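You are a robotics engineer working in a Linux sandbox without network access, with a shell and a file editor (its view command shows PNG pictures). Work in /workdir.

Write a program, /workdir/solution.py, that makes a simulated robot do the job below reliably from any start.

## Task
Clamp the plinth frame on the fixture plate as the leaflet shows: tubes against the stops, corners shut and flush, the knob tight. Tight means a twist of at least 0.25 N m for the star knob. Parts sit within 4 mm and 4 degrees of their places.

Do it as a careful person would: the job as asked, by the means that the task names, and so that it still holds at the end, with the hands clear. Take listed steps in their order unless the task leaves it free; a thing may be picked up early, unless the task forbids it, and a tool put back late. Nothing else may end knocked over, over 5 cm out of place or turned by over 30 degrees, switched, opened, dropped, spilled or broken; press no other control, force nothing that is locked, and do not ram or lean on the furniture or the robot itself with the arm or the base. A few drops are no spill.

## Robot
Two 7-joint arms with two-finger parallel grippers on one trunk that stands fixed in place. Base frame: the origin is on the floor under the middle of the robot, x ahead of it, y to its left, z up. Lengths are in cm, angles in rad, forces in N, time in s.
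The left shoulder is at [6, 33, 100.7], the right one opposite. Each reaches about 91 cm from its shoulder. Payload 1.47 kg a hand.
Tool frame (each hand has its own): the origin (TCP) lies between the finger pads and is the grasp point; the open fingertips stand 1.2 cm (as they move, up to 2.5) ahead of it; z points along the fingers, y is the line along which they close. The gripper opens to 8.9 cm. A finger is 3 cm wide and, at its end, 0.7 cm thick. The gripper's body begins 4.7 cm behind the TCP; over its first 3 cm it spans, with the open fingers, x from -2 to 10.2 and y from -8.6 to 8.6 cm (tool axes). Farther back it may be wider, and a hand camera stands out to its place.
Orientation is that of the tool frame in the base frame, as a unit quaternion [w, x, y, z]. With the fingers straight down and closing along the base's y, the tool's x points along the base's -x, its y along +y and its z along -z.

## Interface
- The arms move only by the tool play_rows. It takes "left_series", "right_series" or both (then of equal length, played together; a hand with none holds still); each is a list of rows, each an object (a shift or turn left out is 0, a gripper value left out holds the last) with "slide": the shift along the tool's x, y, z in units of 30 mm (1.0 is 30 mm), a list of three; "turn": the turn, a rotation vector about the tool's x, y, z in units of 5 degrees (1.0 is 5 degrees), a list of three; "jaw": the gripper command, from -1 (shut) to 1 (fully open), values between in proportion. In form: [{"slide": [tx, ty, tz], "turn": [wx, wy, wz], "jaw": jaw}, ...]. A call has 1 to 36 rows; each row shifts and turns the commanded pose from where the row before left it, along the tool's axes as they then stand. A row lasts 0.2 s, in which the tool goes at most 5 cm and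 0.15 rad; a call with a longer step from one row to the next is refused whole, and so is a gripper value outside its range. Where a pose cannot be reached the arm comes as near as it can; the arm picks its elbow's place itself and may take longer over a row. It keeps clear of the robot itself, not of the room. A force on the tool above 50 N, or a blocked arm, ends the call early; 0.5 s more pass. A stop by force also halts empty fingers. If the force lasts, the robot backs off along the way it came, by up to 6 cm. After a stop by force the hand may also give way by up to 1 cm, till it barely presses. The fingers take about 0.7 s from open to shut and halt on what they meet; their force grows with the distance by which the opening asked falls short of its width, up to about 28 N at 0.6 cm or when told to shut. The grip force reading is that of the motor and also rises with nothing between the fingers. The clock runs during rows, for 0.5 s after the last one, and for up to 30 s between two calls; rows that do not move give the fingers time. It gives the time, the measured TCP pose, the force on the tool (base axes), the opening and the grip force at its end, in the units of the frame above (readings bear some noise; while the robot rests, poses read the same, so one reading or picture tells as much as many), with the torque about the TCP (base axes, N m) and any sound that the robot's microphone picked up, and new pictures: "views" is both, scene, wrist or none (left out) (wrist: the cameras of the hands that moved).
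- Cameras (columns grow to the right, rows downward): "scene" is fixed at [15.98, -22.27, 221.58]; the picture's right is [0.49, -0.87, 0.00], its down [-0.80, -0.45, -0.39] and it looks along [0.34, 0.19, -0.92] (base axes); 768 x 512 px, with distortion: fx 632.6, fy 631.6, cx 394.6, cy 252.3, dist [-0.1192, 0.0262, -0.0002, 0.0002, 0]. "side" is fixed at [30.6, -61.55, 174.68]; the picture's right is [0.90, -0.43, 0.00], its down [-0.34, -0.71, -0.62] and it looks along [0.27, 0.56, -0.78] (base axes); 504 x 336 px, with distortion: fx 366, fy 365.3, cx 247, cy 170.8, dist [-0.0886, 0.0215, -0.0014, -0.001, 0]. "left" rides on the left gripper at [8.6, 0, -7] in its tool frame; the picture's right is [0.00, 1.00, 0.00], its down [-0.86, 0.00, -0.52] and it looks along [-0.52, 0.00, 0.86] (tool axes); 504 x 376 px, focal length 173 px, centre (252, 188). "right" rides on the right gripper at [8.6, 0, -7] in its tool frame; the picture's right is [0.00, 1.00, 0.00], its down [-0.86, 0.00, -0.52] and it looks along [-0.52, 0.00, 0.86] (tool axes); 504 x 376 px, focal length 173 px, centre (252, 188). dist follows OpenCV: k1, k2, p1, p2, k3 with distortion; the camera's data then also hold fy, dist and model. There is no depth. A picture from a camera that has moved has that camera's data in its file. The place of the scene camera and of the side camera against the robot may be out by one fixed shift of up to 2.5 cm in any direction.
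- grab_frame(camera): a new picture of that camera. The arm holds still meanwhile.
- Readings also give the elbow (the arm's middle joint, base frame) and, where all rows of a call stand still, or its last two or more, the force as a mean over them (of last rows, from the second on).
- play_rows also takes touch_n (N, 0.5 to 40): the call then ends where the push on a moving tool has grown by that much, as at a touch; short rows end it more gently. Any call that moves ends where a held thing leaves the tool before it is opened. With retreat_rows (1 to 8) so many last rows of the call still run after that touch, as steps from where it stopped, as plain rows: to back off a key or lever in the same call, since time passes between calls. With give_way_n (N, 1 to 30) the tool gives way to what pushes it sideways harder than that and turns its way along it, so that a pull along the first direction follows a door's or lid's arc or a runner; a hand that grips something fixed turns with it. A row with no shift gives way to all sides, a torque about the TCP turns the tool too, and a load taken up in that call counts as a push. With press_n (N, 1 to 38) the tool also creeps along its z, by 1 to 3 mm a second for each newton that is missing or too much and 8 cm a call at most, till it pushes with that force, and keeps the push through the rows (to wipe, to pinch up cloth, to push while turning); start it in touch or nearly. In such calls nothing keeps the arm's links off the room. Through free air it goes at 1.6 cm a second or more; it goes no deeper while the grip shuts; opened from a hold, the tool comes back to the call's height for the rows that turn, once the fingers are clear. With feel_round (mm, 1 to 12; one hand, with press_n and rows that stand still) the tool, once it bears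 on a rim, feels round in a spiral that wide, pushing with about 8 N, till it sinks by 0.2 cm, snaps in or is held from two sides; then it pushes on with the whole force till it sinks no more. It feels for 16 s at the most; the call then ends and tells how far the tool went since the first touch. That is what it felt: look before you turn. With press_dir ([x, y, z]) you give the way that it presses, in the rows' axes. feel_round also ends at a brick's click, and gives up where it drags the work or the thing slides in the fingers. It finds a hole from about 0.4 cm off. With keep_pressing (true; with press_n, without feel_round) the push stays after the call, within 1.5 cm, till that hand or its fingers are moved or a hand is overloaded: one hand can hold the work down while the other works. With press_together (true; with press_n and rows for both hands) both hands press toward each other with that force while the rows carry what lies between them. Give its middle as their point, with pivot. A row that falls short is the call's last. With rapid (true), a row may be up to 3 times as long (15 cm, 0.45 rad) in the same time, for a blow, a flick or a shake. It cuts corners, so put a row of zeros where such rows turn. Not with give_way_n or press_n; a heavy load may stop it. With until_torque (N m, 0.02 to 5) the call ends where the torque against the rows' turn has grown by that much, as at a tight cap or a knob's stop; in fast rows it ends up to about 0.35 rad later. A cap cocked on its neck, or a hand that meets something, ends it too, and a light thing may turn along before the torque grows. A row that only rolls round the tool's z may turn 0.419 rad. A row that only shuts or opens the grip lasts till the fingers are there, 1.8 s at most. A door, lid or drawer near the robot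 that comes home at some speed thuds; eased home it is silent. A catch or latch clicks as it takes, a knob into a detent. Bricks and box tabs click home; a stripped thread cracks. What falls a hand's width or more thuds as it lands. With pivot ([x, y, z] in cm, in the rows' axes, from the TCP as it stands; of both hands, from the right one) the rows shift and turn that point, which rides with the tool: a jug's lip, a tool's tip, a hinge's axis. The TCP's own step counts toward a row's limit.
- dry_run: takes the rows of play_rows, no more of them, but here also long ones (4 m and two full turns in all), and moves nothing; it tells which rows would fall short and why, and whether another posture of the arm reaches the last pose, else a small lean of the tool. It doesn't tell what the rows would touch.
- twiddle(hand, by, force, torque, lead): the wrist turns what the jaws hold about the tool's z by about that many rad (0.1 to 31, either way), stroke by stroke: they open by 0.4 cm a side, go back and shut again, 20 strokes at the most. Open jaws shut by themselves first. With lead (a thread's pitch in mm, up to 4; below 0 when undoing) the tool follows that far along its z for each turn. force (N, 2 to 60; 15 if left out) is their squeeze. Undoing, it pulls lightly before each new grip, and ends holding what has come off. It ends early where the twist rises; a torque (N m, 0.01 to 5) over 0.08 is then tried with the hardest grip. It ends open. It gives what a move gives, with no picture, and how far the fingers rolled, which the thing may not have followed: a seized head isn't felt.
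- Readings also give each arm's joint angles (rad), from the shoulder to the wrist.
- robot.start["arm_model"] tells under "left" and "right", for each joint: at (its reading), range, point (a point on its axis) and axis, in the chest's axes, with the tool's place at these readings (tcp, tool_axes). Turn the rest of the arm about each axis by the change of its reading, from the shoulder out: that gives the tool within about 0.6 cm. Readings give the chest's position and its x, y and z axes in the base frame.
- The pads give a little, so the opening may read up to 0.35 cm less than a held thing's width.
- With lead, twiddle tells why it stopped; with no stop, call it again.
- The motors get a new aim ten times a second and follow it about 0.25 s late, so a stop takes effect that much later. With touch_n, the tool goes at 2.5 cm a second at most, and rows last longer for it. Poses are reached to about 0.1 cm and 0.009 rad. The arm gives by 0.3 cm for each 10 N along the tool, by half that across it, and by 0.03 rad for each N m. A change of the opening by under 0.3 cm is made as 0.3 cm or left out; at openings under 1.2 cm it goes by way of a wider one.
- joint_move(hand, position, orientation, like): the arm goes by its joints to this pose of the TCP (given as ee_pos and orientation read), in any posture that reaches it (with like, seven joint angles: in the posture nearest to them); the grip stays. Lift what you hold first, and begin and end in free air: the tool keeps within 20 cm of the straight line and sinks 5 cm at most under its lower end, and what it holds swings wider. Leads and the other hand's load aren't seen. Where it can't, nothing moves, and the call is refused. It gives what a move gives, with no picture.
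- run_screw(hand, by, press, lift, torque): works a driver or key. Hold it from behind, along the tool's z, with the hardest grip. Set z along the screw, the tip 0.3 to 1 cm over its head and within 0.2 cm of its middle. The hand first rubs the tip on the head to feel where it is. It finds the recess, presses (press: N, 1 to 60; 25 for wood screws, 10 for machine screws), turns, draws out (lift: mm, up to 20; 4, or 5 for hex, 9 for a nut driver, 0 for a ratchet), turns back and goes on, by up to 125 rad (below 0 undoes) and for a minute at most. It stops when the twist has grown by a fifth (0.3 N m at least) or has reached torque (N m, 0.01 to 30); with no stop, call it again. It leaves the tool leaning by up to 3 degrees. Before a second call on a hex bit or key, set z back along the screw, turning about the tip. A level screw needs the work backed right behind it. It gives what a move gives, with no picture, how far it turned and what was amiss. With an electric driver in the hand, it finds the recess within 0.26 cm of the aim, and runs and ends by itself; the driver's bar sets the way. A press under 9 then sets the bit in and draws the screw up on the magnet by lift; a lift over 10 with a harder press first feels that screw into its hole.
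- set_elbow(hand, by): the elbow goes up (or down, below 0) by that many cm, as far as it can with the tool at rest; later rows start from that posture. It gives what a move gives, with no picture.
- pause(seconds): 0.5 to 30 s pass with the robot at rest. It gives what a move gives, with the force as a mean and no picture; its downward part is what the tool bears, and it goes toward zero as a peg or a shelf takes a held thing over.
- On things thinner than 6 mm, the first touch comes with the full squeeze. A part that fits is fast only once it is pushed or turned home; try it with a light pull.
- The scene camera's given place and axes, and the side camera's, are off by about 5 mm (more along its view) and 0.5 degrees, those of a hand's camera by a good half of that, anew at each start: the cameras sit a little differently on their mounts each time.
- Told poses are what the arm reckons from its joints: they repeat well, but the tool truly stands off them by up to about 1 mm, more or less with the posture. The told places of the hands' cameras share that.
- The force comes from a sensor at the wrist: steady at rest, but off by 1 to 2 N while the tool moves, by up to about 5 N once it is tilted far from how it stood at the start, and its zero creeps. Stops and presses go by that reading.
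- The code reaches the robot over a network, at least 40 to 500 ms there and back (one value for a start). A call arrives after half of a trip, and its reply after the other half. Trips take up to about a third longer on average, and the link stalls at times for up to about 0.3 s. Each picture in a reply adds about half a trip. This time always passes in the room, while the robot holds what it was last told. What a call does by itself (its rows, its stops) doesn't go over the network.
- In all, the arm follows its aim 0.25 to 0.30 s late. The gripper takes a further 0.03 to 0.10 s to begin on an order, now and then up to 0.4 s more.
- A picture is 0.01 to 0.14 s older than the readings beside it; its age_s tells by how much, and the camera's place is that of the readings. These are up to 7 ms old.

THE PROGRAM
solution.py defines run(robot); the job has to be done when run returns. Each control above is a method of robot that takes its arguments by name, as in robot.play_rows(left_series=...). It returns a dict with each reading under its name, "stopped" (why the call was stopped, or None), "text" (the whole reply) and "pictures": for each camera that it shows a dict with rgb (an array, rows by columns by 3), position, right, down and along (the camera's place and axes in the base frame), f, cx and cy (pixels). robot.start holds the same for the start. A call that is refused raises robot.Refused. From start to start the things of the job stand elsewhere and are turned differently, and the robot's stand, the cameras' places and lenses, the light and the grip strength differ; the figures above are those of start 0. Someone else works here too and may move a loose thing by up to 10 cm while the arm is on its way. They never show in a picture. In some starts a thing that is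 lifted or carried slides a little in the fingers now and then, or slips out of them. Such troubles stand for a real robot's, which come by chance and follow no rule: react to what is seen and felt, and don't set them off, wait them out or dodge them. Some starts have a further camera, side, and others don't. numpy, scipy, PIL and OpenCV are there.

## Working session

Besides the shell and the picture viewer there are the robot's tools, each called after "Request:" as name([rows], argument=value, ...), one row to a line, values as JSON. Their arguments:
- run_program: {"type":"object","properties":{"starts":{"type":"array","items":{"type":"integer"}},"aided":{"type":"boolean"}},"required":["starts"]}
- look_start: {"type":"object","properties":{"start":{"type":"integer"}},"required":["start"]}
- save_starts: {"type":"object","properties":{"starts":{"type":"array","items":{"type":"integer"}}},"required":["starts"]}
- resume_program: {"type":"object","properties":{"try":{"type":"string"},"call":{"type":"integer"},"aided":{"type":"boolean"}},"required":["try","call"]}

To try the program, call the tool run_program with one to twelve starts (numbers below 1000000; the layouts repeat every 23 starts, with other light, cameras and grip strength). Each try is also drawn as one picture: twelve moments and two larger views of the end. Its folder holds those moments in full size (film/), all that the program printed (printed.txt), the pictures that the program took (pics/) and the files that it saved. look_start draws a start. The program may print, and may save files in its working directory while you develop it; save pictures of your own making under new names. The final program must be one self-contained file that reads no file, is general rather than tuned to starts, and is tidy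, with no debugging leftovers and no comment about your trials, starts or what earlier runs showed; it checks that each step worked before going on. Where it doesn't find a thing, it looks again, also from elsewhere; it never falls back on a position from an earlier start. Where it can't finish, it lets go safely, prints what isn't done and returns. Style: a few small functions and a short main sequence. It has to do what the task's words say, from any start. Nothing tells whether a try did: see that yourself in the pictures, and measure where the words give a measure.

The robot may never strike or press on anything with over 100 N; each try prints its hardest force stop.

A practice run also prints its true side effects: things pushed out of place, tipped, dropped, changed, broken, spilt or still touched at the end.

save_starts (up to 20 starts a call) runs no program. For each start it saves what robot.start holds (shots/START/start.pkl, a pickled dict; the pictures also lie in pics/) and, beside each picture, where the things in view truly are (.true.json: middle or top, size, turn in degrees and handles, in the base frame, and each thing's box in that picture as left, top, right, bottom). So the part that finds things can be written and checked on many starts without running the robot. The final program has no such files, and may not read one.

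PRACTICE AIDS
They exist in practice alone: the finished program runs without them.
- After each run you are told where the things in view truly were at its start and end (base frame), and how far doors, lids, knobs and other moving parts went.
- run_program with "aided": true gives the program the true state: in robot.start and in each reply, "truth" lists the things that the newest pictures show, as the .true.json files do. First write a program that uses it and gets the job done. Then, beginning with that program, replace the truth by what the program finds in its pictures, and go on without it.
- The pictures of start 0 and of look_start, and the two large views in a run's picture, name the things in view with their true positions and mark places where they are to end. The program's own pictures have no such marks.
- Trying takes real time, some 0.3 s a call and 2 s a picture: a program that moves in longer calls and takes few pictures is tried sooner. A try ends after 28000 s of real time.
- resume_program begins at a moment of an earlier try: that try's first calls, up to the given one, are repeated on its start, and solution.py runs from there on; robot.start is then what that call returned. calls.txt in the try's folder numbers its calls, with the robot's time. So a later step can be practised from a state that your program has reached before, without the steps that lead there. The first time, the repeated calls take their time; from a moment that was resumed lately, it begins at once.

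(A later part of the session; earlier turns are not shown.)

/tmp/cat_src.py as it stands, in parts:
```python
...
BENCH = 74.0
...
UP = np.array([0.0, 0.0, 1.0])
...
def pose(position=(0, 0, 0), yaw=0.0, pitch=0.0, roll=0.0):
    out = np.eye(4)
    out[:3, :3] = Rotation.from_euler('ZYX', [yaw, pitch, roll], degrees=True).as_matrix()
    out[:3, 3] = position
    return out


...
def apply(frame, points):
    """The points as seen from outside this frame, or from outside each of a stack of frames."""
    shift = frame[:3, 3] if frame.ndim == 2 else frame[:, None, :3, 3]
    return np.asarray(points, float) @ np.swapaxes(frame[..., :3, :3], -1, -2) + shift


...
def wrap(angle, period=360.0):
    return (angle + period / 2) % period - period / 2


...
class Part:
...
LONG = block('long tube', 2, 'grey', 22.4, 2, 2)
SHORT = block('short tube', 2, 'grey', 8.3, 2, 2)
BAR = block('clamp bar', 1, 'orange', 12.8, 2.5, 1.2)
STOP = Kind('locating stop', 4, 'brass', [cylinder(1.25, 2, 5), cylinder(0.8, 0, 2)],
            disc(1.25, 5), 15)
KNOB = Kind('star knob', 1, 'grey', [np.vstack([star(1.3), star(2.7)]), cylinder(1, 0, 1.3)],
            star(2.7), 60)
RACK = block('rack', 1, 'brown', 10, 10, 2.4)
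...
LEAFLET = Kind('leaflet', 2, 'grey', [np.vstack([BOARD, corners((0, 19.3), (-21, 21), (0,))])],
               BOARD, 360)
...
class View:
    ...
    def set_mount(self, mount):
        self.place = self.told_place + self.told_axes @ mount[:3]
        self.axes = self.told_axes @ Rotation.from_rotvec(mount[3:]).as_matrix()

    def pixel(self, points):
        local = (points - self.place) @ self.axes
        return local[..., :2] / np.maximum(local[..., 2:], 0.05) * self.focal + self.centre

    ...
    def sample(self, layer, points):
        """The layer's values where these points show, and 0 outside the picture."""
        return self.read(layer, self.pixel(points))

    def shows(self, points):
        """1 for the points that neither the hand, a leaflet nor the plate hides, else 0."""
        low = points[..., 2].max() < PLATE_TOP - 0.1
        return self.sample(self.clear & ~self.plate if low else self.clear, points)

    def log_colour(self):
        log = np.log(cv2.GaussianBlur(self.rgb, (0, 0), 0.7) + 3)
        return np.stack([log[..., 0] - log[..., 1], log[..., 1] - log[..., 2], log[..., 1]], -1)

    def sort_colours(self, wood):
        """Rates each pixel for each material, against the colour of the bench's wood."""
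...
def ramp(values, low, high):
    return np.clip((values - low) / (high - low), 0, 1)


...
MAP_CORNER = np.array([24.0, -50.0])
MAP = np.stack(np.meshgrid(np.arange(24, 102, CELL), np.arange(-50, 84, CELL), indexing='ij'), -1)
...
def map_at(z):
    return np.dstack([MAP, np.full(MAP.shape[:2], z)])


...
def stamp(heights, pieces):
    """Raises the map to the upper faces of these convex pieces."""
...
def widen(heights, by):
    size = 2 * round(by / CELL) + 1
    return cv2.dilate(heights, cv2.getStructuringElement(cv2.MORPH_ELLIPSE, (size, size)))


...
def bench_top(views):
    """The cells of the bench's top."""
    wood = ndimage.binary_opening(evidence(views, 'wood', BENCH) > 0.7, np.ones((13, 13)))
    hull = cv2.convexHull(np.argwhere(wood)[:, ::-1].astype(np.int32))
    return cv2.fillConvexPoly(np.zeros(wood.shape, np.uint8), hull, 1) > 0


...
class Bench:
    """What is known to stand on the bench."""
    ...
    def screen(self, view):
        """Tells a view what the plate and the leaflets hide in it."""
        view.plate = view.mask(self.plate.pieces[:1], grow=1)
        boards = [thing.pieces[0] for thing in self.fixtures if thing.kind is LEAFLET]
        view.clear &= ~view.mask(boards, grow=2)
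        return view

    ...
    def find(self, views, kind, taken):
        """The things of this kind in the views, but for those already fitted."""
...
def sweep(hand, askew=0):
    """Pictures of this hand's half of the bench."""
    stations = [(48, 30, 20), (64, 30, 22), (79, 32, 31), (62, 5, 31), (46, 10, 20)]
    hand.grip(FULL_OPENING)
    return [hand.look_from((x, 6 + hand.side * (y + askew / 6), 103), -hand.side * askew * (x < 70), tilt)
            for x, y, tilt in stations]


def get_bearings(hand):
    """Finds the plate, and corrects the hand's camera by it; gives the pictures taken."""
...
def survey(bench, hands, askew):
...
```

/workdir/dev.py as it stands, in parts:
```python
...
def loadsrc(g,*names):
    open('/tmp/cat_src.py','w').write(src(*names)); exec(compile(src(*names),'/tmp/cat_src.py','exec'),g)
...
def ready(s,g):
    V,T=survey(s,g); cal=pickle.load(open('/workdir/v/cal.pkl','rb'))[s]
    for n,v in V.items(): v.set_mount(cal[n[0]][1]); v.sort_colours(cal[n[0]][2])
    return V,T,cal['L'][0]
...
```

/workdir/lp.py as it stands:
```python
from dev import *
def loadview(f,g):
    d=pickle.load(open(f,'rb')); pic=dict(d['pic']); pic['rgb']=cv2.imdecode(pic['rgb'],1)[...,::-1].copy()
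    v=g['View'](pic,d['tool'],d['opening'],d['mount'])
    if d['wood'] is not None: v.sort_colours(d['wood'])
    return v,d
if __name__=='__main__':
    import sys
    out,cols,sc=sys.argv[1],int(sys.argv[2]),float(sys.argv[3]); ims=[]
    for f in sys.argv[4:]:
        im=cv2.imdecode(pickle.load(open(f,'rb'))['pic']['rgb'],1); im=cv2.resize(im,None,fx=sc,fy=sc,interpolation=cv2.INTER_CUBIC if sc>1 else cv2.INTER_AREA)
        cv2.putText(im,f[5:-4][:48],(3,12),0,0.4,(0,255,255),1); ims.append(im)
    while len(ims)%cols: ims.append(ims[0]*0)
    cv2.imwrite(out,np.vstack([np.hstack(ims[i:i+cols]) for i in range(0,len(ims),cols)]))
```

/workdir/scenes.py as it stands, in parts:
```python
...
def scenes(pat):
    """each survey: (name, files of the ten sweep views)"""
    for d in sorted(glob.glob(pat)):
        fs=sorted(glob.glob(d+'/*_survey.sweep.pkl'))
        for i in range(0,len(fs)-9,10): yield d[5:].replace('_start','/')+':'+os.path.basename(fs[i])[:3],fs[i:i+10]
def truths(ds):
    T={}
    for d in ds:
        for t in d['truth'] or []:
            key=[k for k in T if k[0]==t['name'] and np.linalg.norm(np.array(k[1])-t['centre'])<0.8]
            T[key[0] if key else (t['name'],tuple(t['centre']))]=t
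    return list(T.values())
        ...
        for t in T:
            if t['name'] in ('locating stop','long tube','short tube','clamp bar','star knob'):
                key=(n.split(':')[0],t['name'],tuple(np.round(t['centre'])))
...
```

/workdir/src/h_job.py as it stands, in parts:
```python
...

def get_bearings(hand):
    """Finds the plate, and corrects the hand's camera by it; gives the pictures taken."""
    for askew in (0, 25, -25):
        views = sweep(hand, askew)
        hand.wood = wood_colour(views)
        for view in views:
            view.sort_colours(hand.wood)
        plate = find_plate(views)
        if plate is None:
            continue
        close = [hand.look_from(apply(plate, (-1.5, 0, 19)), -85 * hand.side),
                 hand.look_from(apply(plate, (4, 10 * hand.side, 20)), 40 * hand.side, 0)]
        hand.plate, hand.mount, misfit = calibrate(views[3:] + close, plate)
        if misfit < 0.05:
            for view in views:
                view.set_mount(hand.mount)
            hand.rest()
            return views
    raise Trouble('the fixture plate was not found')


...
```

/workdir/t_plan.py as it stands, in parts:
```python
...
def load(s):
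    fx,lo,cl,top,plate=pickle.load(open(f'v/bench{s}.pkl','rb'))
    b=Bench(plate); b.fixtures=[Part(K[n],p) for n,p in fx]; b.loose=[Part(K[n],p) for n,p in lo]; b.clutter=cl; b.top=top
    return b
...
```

```bash
cd /workdir; export OMP_NUM_THREADS=1 OPENBLAS_NUM_THREADS=1; python3 scenes.py 'runs/01[56]_*' | cut -c1-330; python3 - <<'E'
import pickle,glob
d=pickle.load(open(sorted(glob.glob('runs/016_start24/*survey.sweep.pkl'))[3],'rb'))
for t in d['truth'][:3]: print(t)
E
```

```text
015/0:021 
015/0:033 
015/0:068 short [61.7,16.3,79.0] t0 | long [66.3,6.0,79.0] t0
015/0:082 short [62.0,-4.3,80.2] t17
015/0:092 
015/13:029 stop [88.0,-20.7,75.3] t90 | stop [45.3,-1.9,75.3] t90
015/13:043 
015/13:055 
015/13:070 stop [45.5,6.3,75.3] t90
015/13:111 long [56.5,6.0,79.0] t0 | short [61.6,16.2,79.0] t0 | short [61.6,-4.3,79.0] t0 | long [66.8,6.0,79.0] t0 | bar [61.6,6.1,80.6] t0
015/14:032 stop [45.3,-2.1,75.3] t90
015/14:055 stop [64.1,18.9,80.0] t12 | long [66.0,5.9,79.0] t0
015/14:071 short [62.0,16.6,79.0] t0 | long [65.3,5.9,79.0] t0
015/14:084 
015/14:097 
015/17:038 long [66.8,5.9,79.0] t0
015/17:056 short [61.7,16.3,79.0] t0 | long [66.3,5.9,79.0] t0
015/17:068 
015/17:081 
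015/17:094 
015/2:029 stop [42.5,-9.1,75.3] t90
015/2:042 
015/2:052 
015/2:064 
015/2:074 
015/22:045 short [61.7,16.3,79.0] t0 | long [66.7,6.0,79.0] t0
015/22:065 long [56.5,6.0,79.0] t0 | short [61.6,-4.3,79.0] t0
015/4:042 short [61.6,21.3,79.0] t0 | long [66.7,11.0,79.0] t0
015/6:029 stop [84.5,-18.8,75.3] t90
015/6:039 
015/6:049 
015/6:059 
015/6:069 
016/23:034 short [58.6,33.0,75.0] t90 | long [66.8,6.0,79.0] t0
016/23:049 long [57.5,27.1,75.0] t180 | knob [53.0,0.1,79.3] t180
016/23:064 short [60.5,14.6,79.0] t180
016/24:019 stop [66.6,4.7,80.5] t0 | long [63.2,22.8,78.7] t170
016/24:034 
016/24:049 stop [66.3,-0.9,80.5] t0 | stop [74.6,8.6,75.2] t90 | long [63.5,11.2,79.0] t180 | short [67.8,14.9,79.0] t0
016/25:026 stop [81.7,-23.5,75.3] t90
016/25:042 stop [45.6,-10.1,75.3] t90
016/25:067 stop [66.8,18.5,79.2] t91 | long [66.3,5.8,79.0] t0 | knob [64.9,-21.6,75.3] t180
016/26:034 long [63.7,5.9,79.0] t0 | bar [58.1,10.5,80.4] t96 | knob [58.3,-25.7,75.9] t90
016/26:049 long [50.6,24.2,75.0] t90
016/26:062 long [44.3,23.2,75.0] t90
016/26:077 
016/26:092 
016/27:019 
016/27:034 stop [77.0,-3.7,76.4] t123 | stop [62.1,-0.5,79.2] t91 | bar [62.1,5.4,79.2] t90
016/27:049 short [63.0,43.3,75.0] t90
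016/27:064 short [65.7,29.5,75.4] t134 | long [65.7,35.1,75.0] t90
016/28:032 long [66.8,6.0,79.0] t0
016/28:047 stop [64.0,-6.1,78.8] t8 | stop [53.6,44.5,75.3] t90 | short [59.9,16.3,79.0] t0 | long [65.8,5.5,79.0] t0
016/28:064 stop [45.3,6.0,75.3] t90
016/28:078 short [59.6,15.4,79.0] t0
016/28:095 
016/28:108 
016/28:123 stop [64.9,17.3,78.3] t7 | long [41.1,13.7,75.0] t90 | short [57.2,10.5,79.0] t0 | long [66.6,1.8,79.0] t0 | stop [65.4,18.4,78.4] t1
016/28:138 long [39.9,13.2,75.0] t90 | knob [56.2,31.2,75.3] t180
016/28:151 
{'name': 'locating stop', 'centre': [69.1, -21.0, 76.9], 'size': [2.5, 2.5, 5.0], 'yaw': -90.0, 'tilt': 0, 'foot_top_z': [74.4, 79.4]}
{'name': 'locating stop', 'centre': [61.5, -14.7, 76.5], 'size': [2.5, 2.5, 5.0], 'yaw': -34.0, 'tilt': 0, 'foot_top_z': [74.0, 79.0]}
{'name': 'locating stop', 'centre': [69.1, -26.6, 76.9], 'size': [2.5, 2.5, 5.0], 'yaw': -90.0, 'tilt': 0, 'foot_top_z': [74.4, 79.4]}
```

```bash
cd /workdir; export OMP_NUM_THREADS=1 OPENBLAS_NUM_THREADS=1; cat > crop.py <<'E'
from scenes import *
import sys
loadsrc(globals(),'a','b')
def crops(fs,c,r=6,n=5,size=200):
    V=[loadview(f,globals())[0] for f in fs]; c=np.array(c,float)
    V=sorted([v for v in V if v.sample(v.clear,c[None,None])[0,0]>0.5],key=lambda v:np.linalg.norm(v.place-c))[:n]; ims=[]
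    for v in V:
        p=v.pixel(c); s=r*v.focal/((c-v.place)@v.axes)[2]
        M=np.array([[size/2/s,0,size/2-p[0]*size/2/s],[0,size/2/s,size/2-p[1]*size/2/s]])
        ims.append(cv2.warpAffine(v.rgb,M,(size,size),flags=cv2.INTER_CUBIC).clip(0,255).astype(np.uint8)[...,::-1])
    while len(ims)<n: ims.append(np.zeros((size,size,3),np.uint8))
    return np.hstack(ims)
if __name__=='__main__':
    S=dict(scenes('runs/0[1-9]*_*'))
    cv2.imwrite('v/c.png',np.vstack([crops(S[a.split('@')[0]],eval(a.split('@')[1])) for a in sys.argv[1:]]))
E
python3 crop.py 016/23:049@53,0,79.3 016/26:034@58.3,-25.7,75.9 016/26:034@58.1,10.5,80.4 016/27:034@77,-3.7,76.4 016/24:049@67.8,14.9,79
```

```text
(no output)
```

View /workdir/v/c.png

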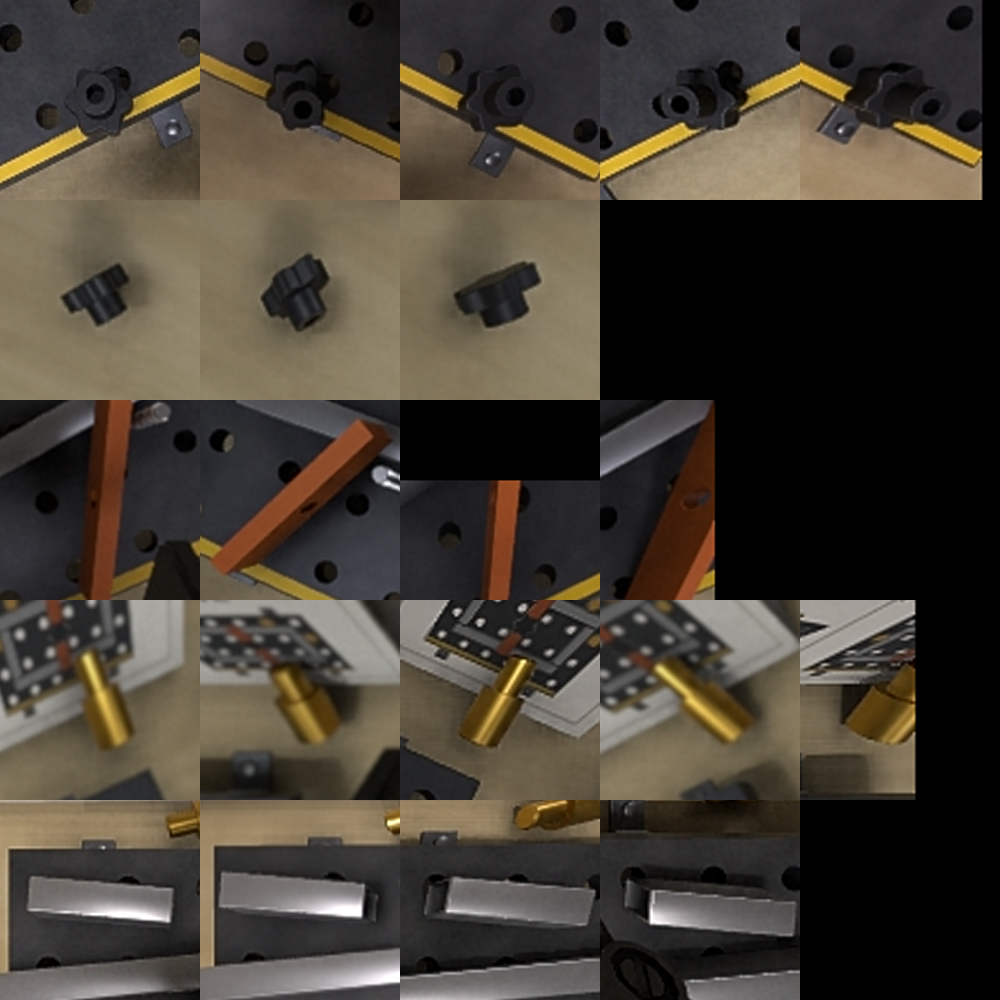

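```bash
cd /workdir; export OMP_NUM_THREADS=1 OPENBLAS_NUM_THREADS=1; cp -r src src_v2
cat > sets.py <<'E'
"""all scenes as (name, views, truth, plate)"""
from scenes import *
NAMES=('locating stop','long tube','short tube','clamp bar','star knob')
def names(which):
    out=[]
    if 'L' in which: out+=[f'L{s}' for s in range(23)]
    if 'I' in which: out+=['I'+d[5:].replace('_start','/') for d in sorted(glob.glob('runs/0[1-9]*_*')) if int(d[5:8])>=14 and len(glob.glob(d+'/*get_bearings.sweep.pkl'))==10]
    if 'S' in which: out+=[n for n,_ in scenes('runs/0[1-9]*_*') if int(n[:3]) not in range(17,22) and int(n[:3])>=15]
    return out
def load(name,g):
    if name[0]=='L':
        V,T,plate=ready(int(name[1:]),g); return [V[a+str(i)] for a in 'LR' for i in range(4)],T,plate
    if name[0]=='I':
        d='runs/'+name[1:].replace('/','_start'); fs=sorted(glob.glob(d+'/*get_bearings.sweep.pkl')); cal={}
        for f in sorted(glob.glob(d+'/*.pkl')):
            h=os.path.basename(f)[4]
            if 'bearings' not in f and h not in cal: cal[h]=pickle.load(open(f,'rb'))
        V,D=zip(*[loadview(f,g) for f in fs])
        if len(cal)<2: return None
        for v,f in zip(V,fs): c=cal[os.path.basename(f)[4]]; v.set_mount(c['mount']); v.sort_colours(c['wood'])
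        return list(V),truths(D),cal['l']['plate']
    fs=dict(scenes('runs/'+name.split(':')[0].replace('/','_start')))[name]
    V,D=zip(*[loadview(f,g) for f in fs]); return list(V),truths(D),D[0]['plate']
def placed_of(T,plate,g):
    """prefix of steps done by the truth; the remaining true parts"""
    T=[t for t in T if t['name'] in NAMES]; placed={}
    for st in g['STEPS']:
        c=g['apply'](plate@st.place,g['UP']*st.kind.height/2)
        ts=[t for t in T if t['name']==st.kind.name and np.linalg.norm(np.array(t['centre'])-c)<1.0 and (t['tilt']<15 or st.push!=(0,0,0) and min(t['tilt']%90,-t['tilt']%90)<4)]
        if not ts: break
        T.remove(ts[0]); placed[st]=g['Part'](st.kind,g['shifted'](st.place,g['inv'](plate)[:3,:3]@(np.array(ts[0]['centre'])-c)))
    return placed,T
E
cat > t_vox.py <<'E'
from sets import *
import sys
loadsrc(globals())
rng=np.random.default_rng(0)
STEP=0.5
LEVELS=np.arange(BENCH+0.25,BENCH+10.5,STEP)
def solid(views,key):
    out=[]
    for z in LEVELS:
        total,weight,points=0.0,0.02,map_at(z)[::2,::2].astype(np.float32)
        for view in views:
            value=view.sample(view.layers[key],points)
            say=view.shows(points)*(2-value)*(20/np.linalg.norm(points-view.place,axis=-1))**2
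            total,weight=total+say*(2*value-1),weight+say
        out.append(total/weight)
    return np.dstack(out).astype(np.float32)
def probe(kind):
    allp=np.vstack(kind.pieces); r=np.random.default_rng(1)
    pts=r.uniform(allp.min(0)-1,allp.max(0)+1,(4000,3))
    depth=np.min([(pts@f[:,:3].T+f[:,3]).max(1) for f in (ConvexHull(p).equations for p in kind.pieces)],axis=0)
    a,b=pts[depth<-0.15][:100],pts[(depth>0.3)&(depth<0.9)][:150]
    return np.vstack([a,b])-UP*kind.height/2,np.r_[np.full(len(a),0.5/len(a)),np.full(len(b),-0.5/len(b))]
ST={STOP:[(0,0),(90,0),(180,0)],KNOB:[(0,0),(58,0),(90,0),(180,0)],BAR:[(0,0),(0,90)],LONG:[(0,0)],SHORT:[(0,0)]}
KEY={STOP:'brass',KNOB:'black',BAR:'orange',LONG:'steel',SHORT:'steel'}
def frames(x):
    out=np.tile(np.eye(4),(len(x),1,1)); out[:,:3,:3]=Rotation.from_euler('ZYX',x[:,3:],degrees=True).as_matrix(); out[:,:3,3]=x[:,:3]; return out
O=np.r_[MAP_CORNER,LEVELS[0]]
def search(vol,kind):
    pts,w=probe(kind)
    def score(x):
        c=(apply(frames(x),pts)-O)/STEP
        return ndimage.map_coordinates(vol,np.moveaxis(c,-1,0),order=1,cval=-1)@w
    seeds=np.argwhere(ndimage.uniform_filter(vol,2)>0.3)*STEP+O
    if not len(seeds): return []
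    half=np.ptp(np.vstack(kind.pieces),axis=0)/2; lever=half.max()
    out=[]
    for pitch,roll in ST[kind]:
        n=4000 if kind is not LONG else 12000
        x=np.c_[seeds[rng.integers(len(seeds),size=n)],rng.uniform(-180,180,n),np.full(n,pitch),np.full(n,roll)]
        s=score(x); x=x[np.argsort(-s)]
        _,i=np.unique(np.round(x[:,:2]/4),axis=0,return_index=True); x=x[np.sort(i)[:8+4*kind.count]]
        for free in (0,1):
            scale=np.r_[1,1,1,57/lever,free*57/lever,free*57/max(half[1:])*(kind.period==180)]
            for span in np.geomspace(1.0 if not free else 0.5,0.1,10):
                t=x[:,None]+rng.normal(size=(len(x),30,6))*scale*span*(rng.random((len(x),30,6))<0.6); t[:,0]=x
                s=score(t.reshape(-1,6)).reshape(len(x),30); x=t[np.arange(len(x)),s.argmax(1)]; s=s.max(1)
            out+=[(a,b,free) for a,b in zip(s,x)]
    return sorted(out,key=lambda o:-o[0])
def scene(name):
    r=load(name,globals())
    if r is None: return
    views,T,plate=r; b=Bench(plate); b.placed,T=placed_of(T,plate,globals())
    b.top=bench_top([b.screen(v) for v in views]); taken=np.zeros(MAP.shape[:2],bool)
    b.fixtures=b.find(views,LEAFLET,taken); b.fixtures+=b.find([b.screen(v) for v in views],RACK,taken)
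    for v in views:
        light=v.log_colour()[...,2]; m=v.plate&v.clear&(v.layers['grey']>0.5); sh=np.median(light[m]) if m.sum()>50 else 0
        v.layers['steel']=v.layers['grey']*np.where(v.plate,ramp(light-sh,0.15,0.4),1).astype(np.float32)
        v.layers['black']=np.where(v.plate,v.layers['grey']*ramp(light-sh,-0.03,-0.2),v.layers['dark']).astype(np.float32)
    t0=time.time(); vols={k:solid(views,k) for k in ('brass','black','orange','steel')}; t1=time.time(); known=[b.plate]+b.fixtures+b.fitted; line=[]
    for kind in (LONG,SHORT,BAR,KNOB,STOP):
        H=stamp(np.zeros(MAP.shape[:2],np.float32),[p for k in known for p in k.pieces])
        H=np.where(widen(b.top.astype(np.uint8),1.0)>0,widen(H,0.25),200)[::2,::2]
        vol=np.where(LEVELS<H[...,None]+0.2,0,vols[KEY[kind]]).astype(np.float32)
        R=search(vol,kind); ts=[t for t in T if t['name']==kind.name]
        for t in ts:
            near=[r for r in R if np.linalg.norm(r[1][:3]-t['centre'])<2.5]
            if not near: line.append(f"{kind.name[:3]} MISS {t['centre']}"); continue
            s,x,free=max(near,key=lambda r:r[0]-0.03*r[2]); F=frames(x[None])[0]; tilt=np.degrees(np.arccos(F[2,2]))
            dt=abs(tilt-t['tilt']) if kind.period<180 else min(abs(wrap(tilt+sg*t['tilt'],90 if kind is not BAR else 180)) for sg in (1,-1))
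            e=np.linalg.norm(x[:3]-t['centre']); known.append(Part(kind,F@pose(-UP*kind.height/2)))
            if e>0.6 or dt>15 or s<0.5: line.append(f"{kind.name[:3]}@{np.round(t['centre']).astype(int).tolist()}t{t['tilt']} s{s:.2f} e{e:.1f} dt{dt:.0f}".replace(', ',','))
        far=[r for r in R if all(np.linalg.norm(r[1][:3]-t['centre'])>(4 if kind.period<180 else 8) for t in ts)]
        if far and far[0][0]>0.55: line.append(f'false {kind.name[:3]} {far[0][0]:.2f}@{far[0][1][:3].round().astype(int).tolist()}'.replace(', ',','))
    print(name,'%.0f+%.0fs'%(t1-t0,time.time()-t1),' | '.join(line),flush=True)
for n in sys.argv[1:]: scene(n)
E
(python3 t_vox.py L0 L4 016/23:049 016/24:049 016/25:067 > /tmp/a.txt 2>&1 & python3 t_vox.py 016/26:034 016/27:034 016/27:064 016/28:123 015/13:029 > /tmp/b.txt 2>&1; wait); cat /tmp/a.txt /tmp/b.txt
```

```text
L0 2+2s lon@[57,27,75]t0 s0.76 e0.6 dt0 | lon MISS [59.7, 35.3, 75.0] | false lon 0.70@[51,-31,83] | sho MISS [57.0, 40.8, 75.0] | sho MISS [83.6, 33.7, 75.0] | false sho 0.74@[65,53,75] | sta@[54,-15,75]t0 s0.50 e0.7 dt58 | false sta 0.70@[67,52,75] | loc@[72,-23,77]t0 s0.70 e2.2 dt180 | loc@[66,-28,77]t0 s0.71 e2.1 dt180 | false loc 0.78@[69,46,76]
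L4 2+2s lon@[67,38,75]t0 s0.77 e0.6 dt0 | false lon 0.62@[61,58,75] | sho@[65,45,75]t0 s0.79 e0.6 dt41 | false sho 0.77@[56,58,75] | sta@[62,-13,75]t0 s0.74 e0.7 dt58 | false sta 0.69@[66,58,75] | loc@[69,-16,77]t0 s0.67 e2.2 dt180 | loc@[69,-21,77]t0 s0.68 e2.2 dt180 | false loc 0.77@[55,52,76]
016/23:049 2+2s lon@[58,27,75]t180 s0.73 e0.6 dt0 | false lon 0.68@[35,-33,83] | sho MISS [58.6, 33.0, 75.0] | false sho 0.83@[25,28,83] | false cla 0.63@[62,-30,83] | sta MISS [53.0, 0.1, 79.3] | false sta 0.74@[25,-20,83] | false loc 0.78@[69,47,76]
/workdir/t_vox.py:68: RuntimeWarning: invalid value encountered in arccos
  s,x,free=max(near,key=lambda r:r[0]-0.03*r[2]); F=frames(x[None])[0]; tilt=np.degrees(np.arccos(F[2,2]))
016/24:049 2+2s lon MISS [63.5, 11.2, 79.0] | lon@[65,33,75]t0 s0.73 e0.6 dtnan | false lon 0.66@[75,-34,83] | sho MISS [67.8, 14.9, 79.0] | sho@[82,34,75]t0 s0.76 e0.7 dt0 | false sho 0.74@[59,48,83] | sta@[52,-11,75]t0 s0.69 e0.6 dt58 | false sta 0.71@[67,53,75] | loc@[66,-1,80]t0 s0.73 e2.0 dt180 | loc@[69,-27,77]t0 s0.70 e2.3 dt180 | false loc 0.75@[69,47,76]
016/25:067 2+2s lon MISS [66.3, 5.8, 79.0] | false lon 0.83@[25,13,83] | sho MISS [55.6, 24.6, 75.0] | sho MISS [73.5, 38.3, 75.0] | false sho 0.83@[25,4,83] | sta@[65,-22,75]t180 s0.59 e0.4 dt122 | false sta 0.76@[25,-14,83] | loc@[64,-6,78]t0 s0.63 e0.8 dt0 | false loc 0.64@[55,47,77]
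016/26:034 2+2s lon MISS [49.8, 26.1, 75.0] | lon MISS [63.7, 5.9, 79.0] | false lon 0.81@[25,12,83] | sho MISS [54.7, 40.5, 75.0] | sho MISS [78.4, 39.5, 75.0] | false sho 0.84@[25,8,83] | cla@[58,10,80]t96 s0.65 e0.7 dt7 | false sta 0.73@[25,-9,83] | false loc 0.67@[68,46,77]
016/27:034 3+2s lon MISS [56.0, 28.9, 75.0] | false lon 0.66@[65,-29,83] | sho@[65,45,75]t0 s0.79 e0.5 dt26 | false sho 0.82@[25,28,83] | cla@[62,5,79]t90 s0.67 e0.8 dt0 | sta@[62,-13,75]t0 s0.68 e0.7 dt58 | false sta 0.73@[26,-14,83] | loc@[69,-16,77]t0 s0.67 e2.3 dt180 | loc@[77,-4,76]t123 s0.66 e1.5 dt95 | false loc 0.77@[84,-22,82]
016/27:064 2+2s lon MISS [55.9, 28.7, 75.0] | lon@[66,35,75]t90 s0.77 e0.6 dt0 | false lon 0.82@[25,13,83] | sho@[66,30,75]t134 s0.63 e1.3 dt44 | false sho 0.83@[25,5,83] | sta@[62,-13,75]t0 s0.72 e0.9 dt90 | false sta 0.75@[25,-10,83] | loc@[69,-16,77]t0 s0.66 e2.2 dt180 | loc@[77,-4,76]t123 s0.63 e1.7 dt33 | false loc 0.73@[69,51,77]
/workdir/t_vox.py:68: RuntimeWarning: invalid value encountered in arccos
  s,x,free=max(near,key=lambda r:r[0]-0.03*r[2]); F=frames(x[None])[0]; tilt=np.degrees(np.arccos(F[2,2]))
016/28:123 2+2s lon MISS [41.1, 13.7, 75.0] | lon@[67,2,79]t0 s0.74 e1.6 dt0 | false lon 0.83@[25,12,83] | sho MISS [57.2, 10.5, 79.0] | false sho 0.84@[25,10,83] | false sta 0.72@[89,38,83] | loc@[64,-6,78]t0 s0.53 e1.2 dt0 | loc@[65,17,78]t7 s0.53 e1.9 dt83 | loc@[65,18,78]t1 s0.53 e2.1 dt89 | false loc 0.67@[69,46,77]
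015/13:029 3+2s false lon 0.83@[25,15,83] | false sho 0.84@[25,22,83] | sta@[62,-26,75]t0 s0.72 e0.8 dt90 | false sta 0.73@[67,53,76] | false loc 0.68@[55,47,77]
```

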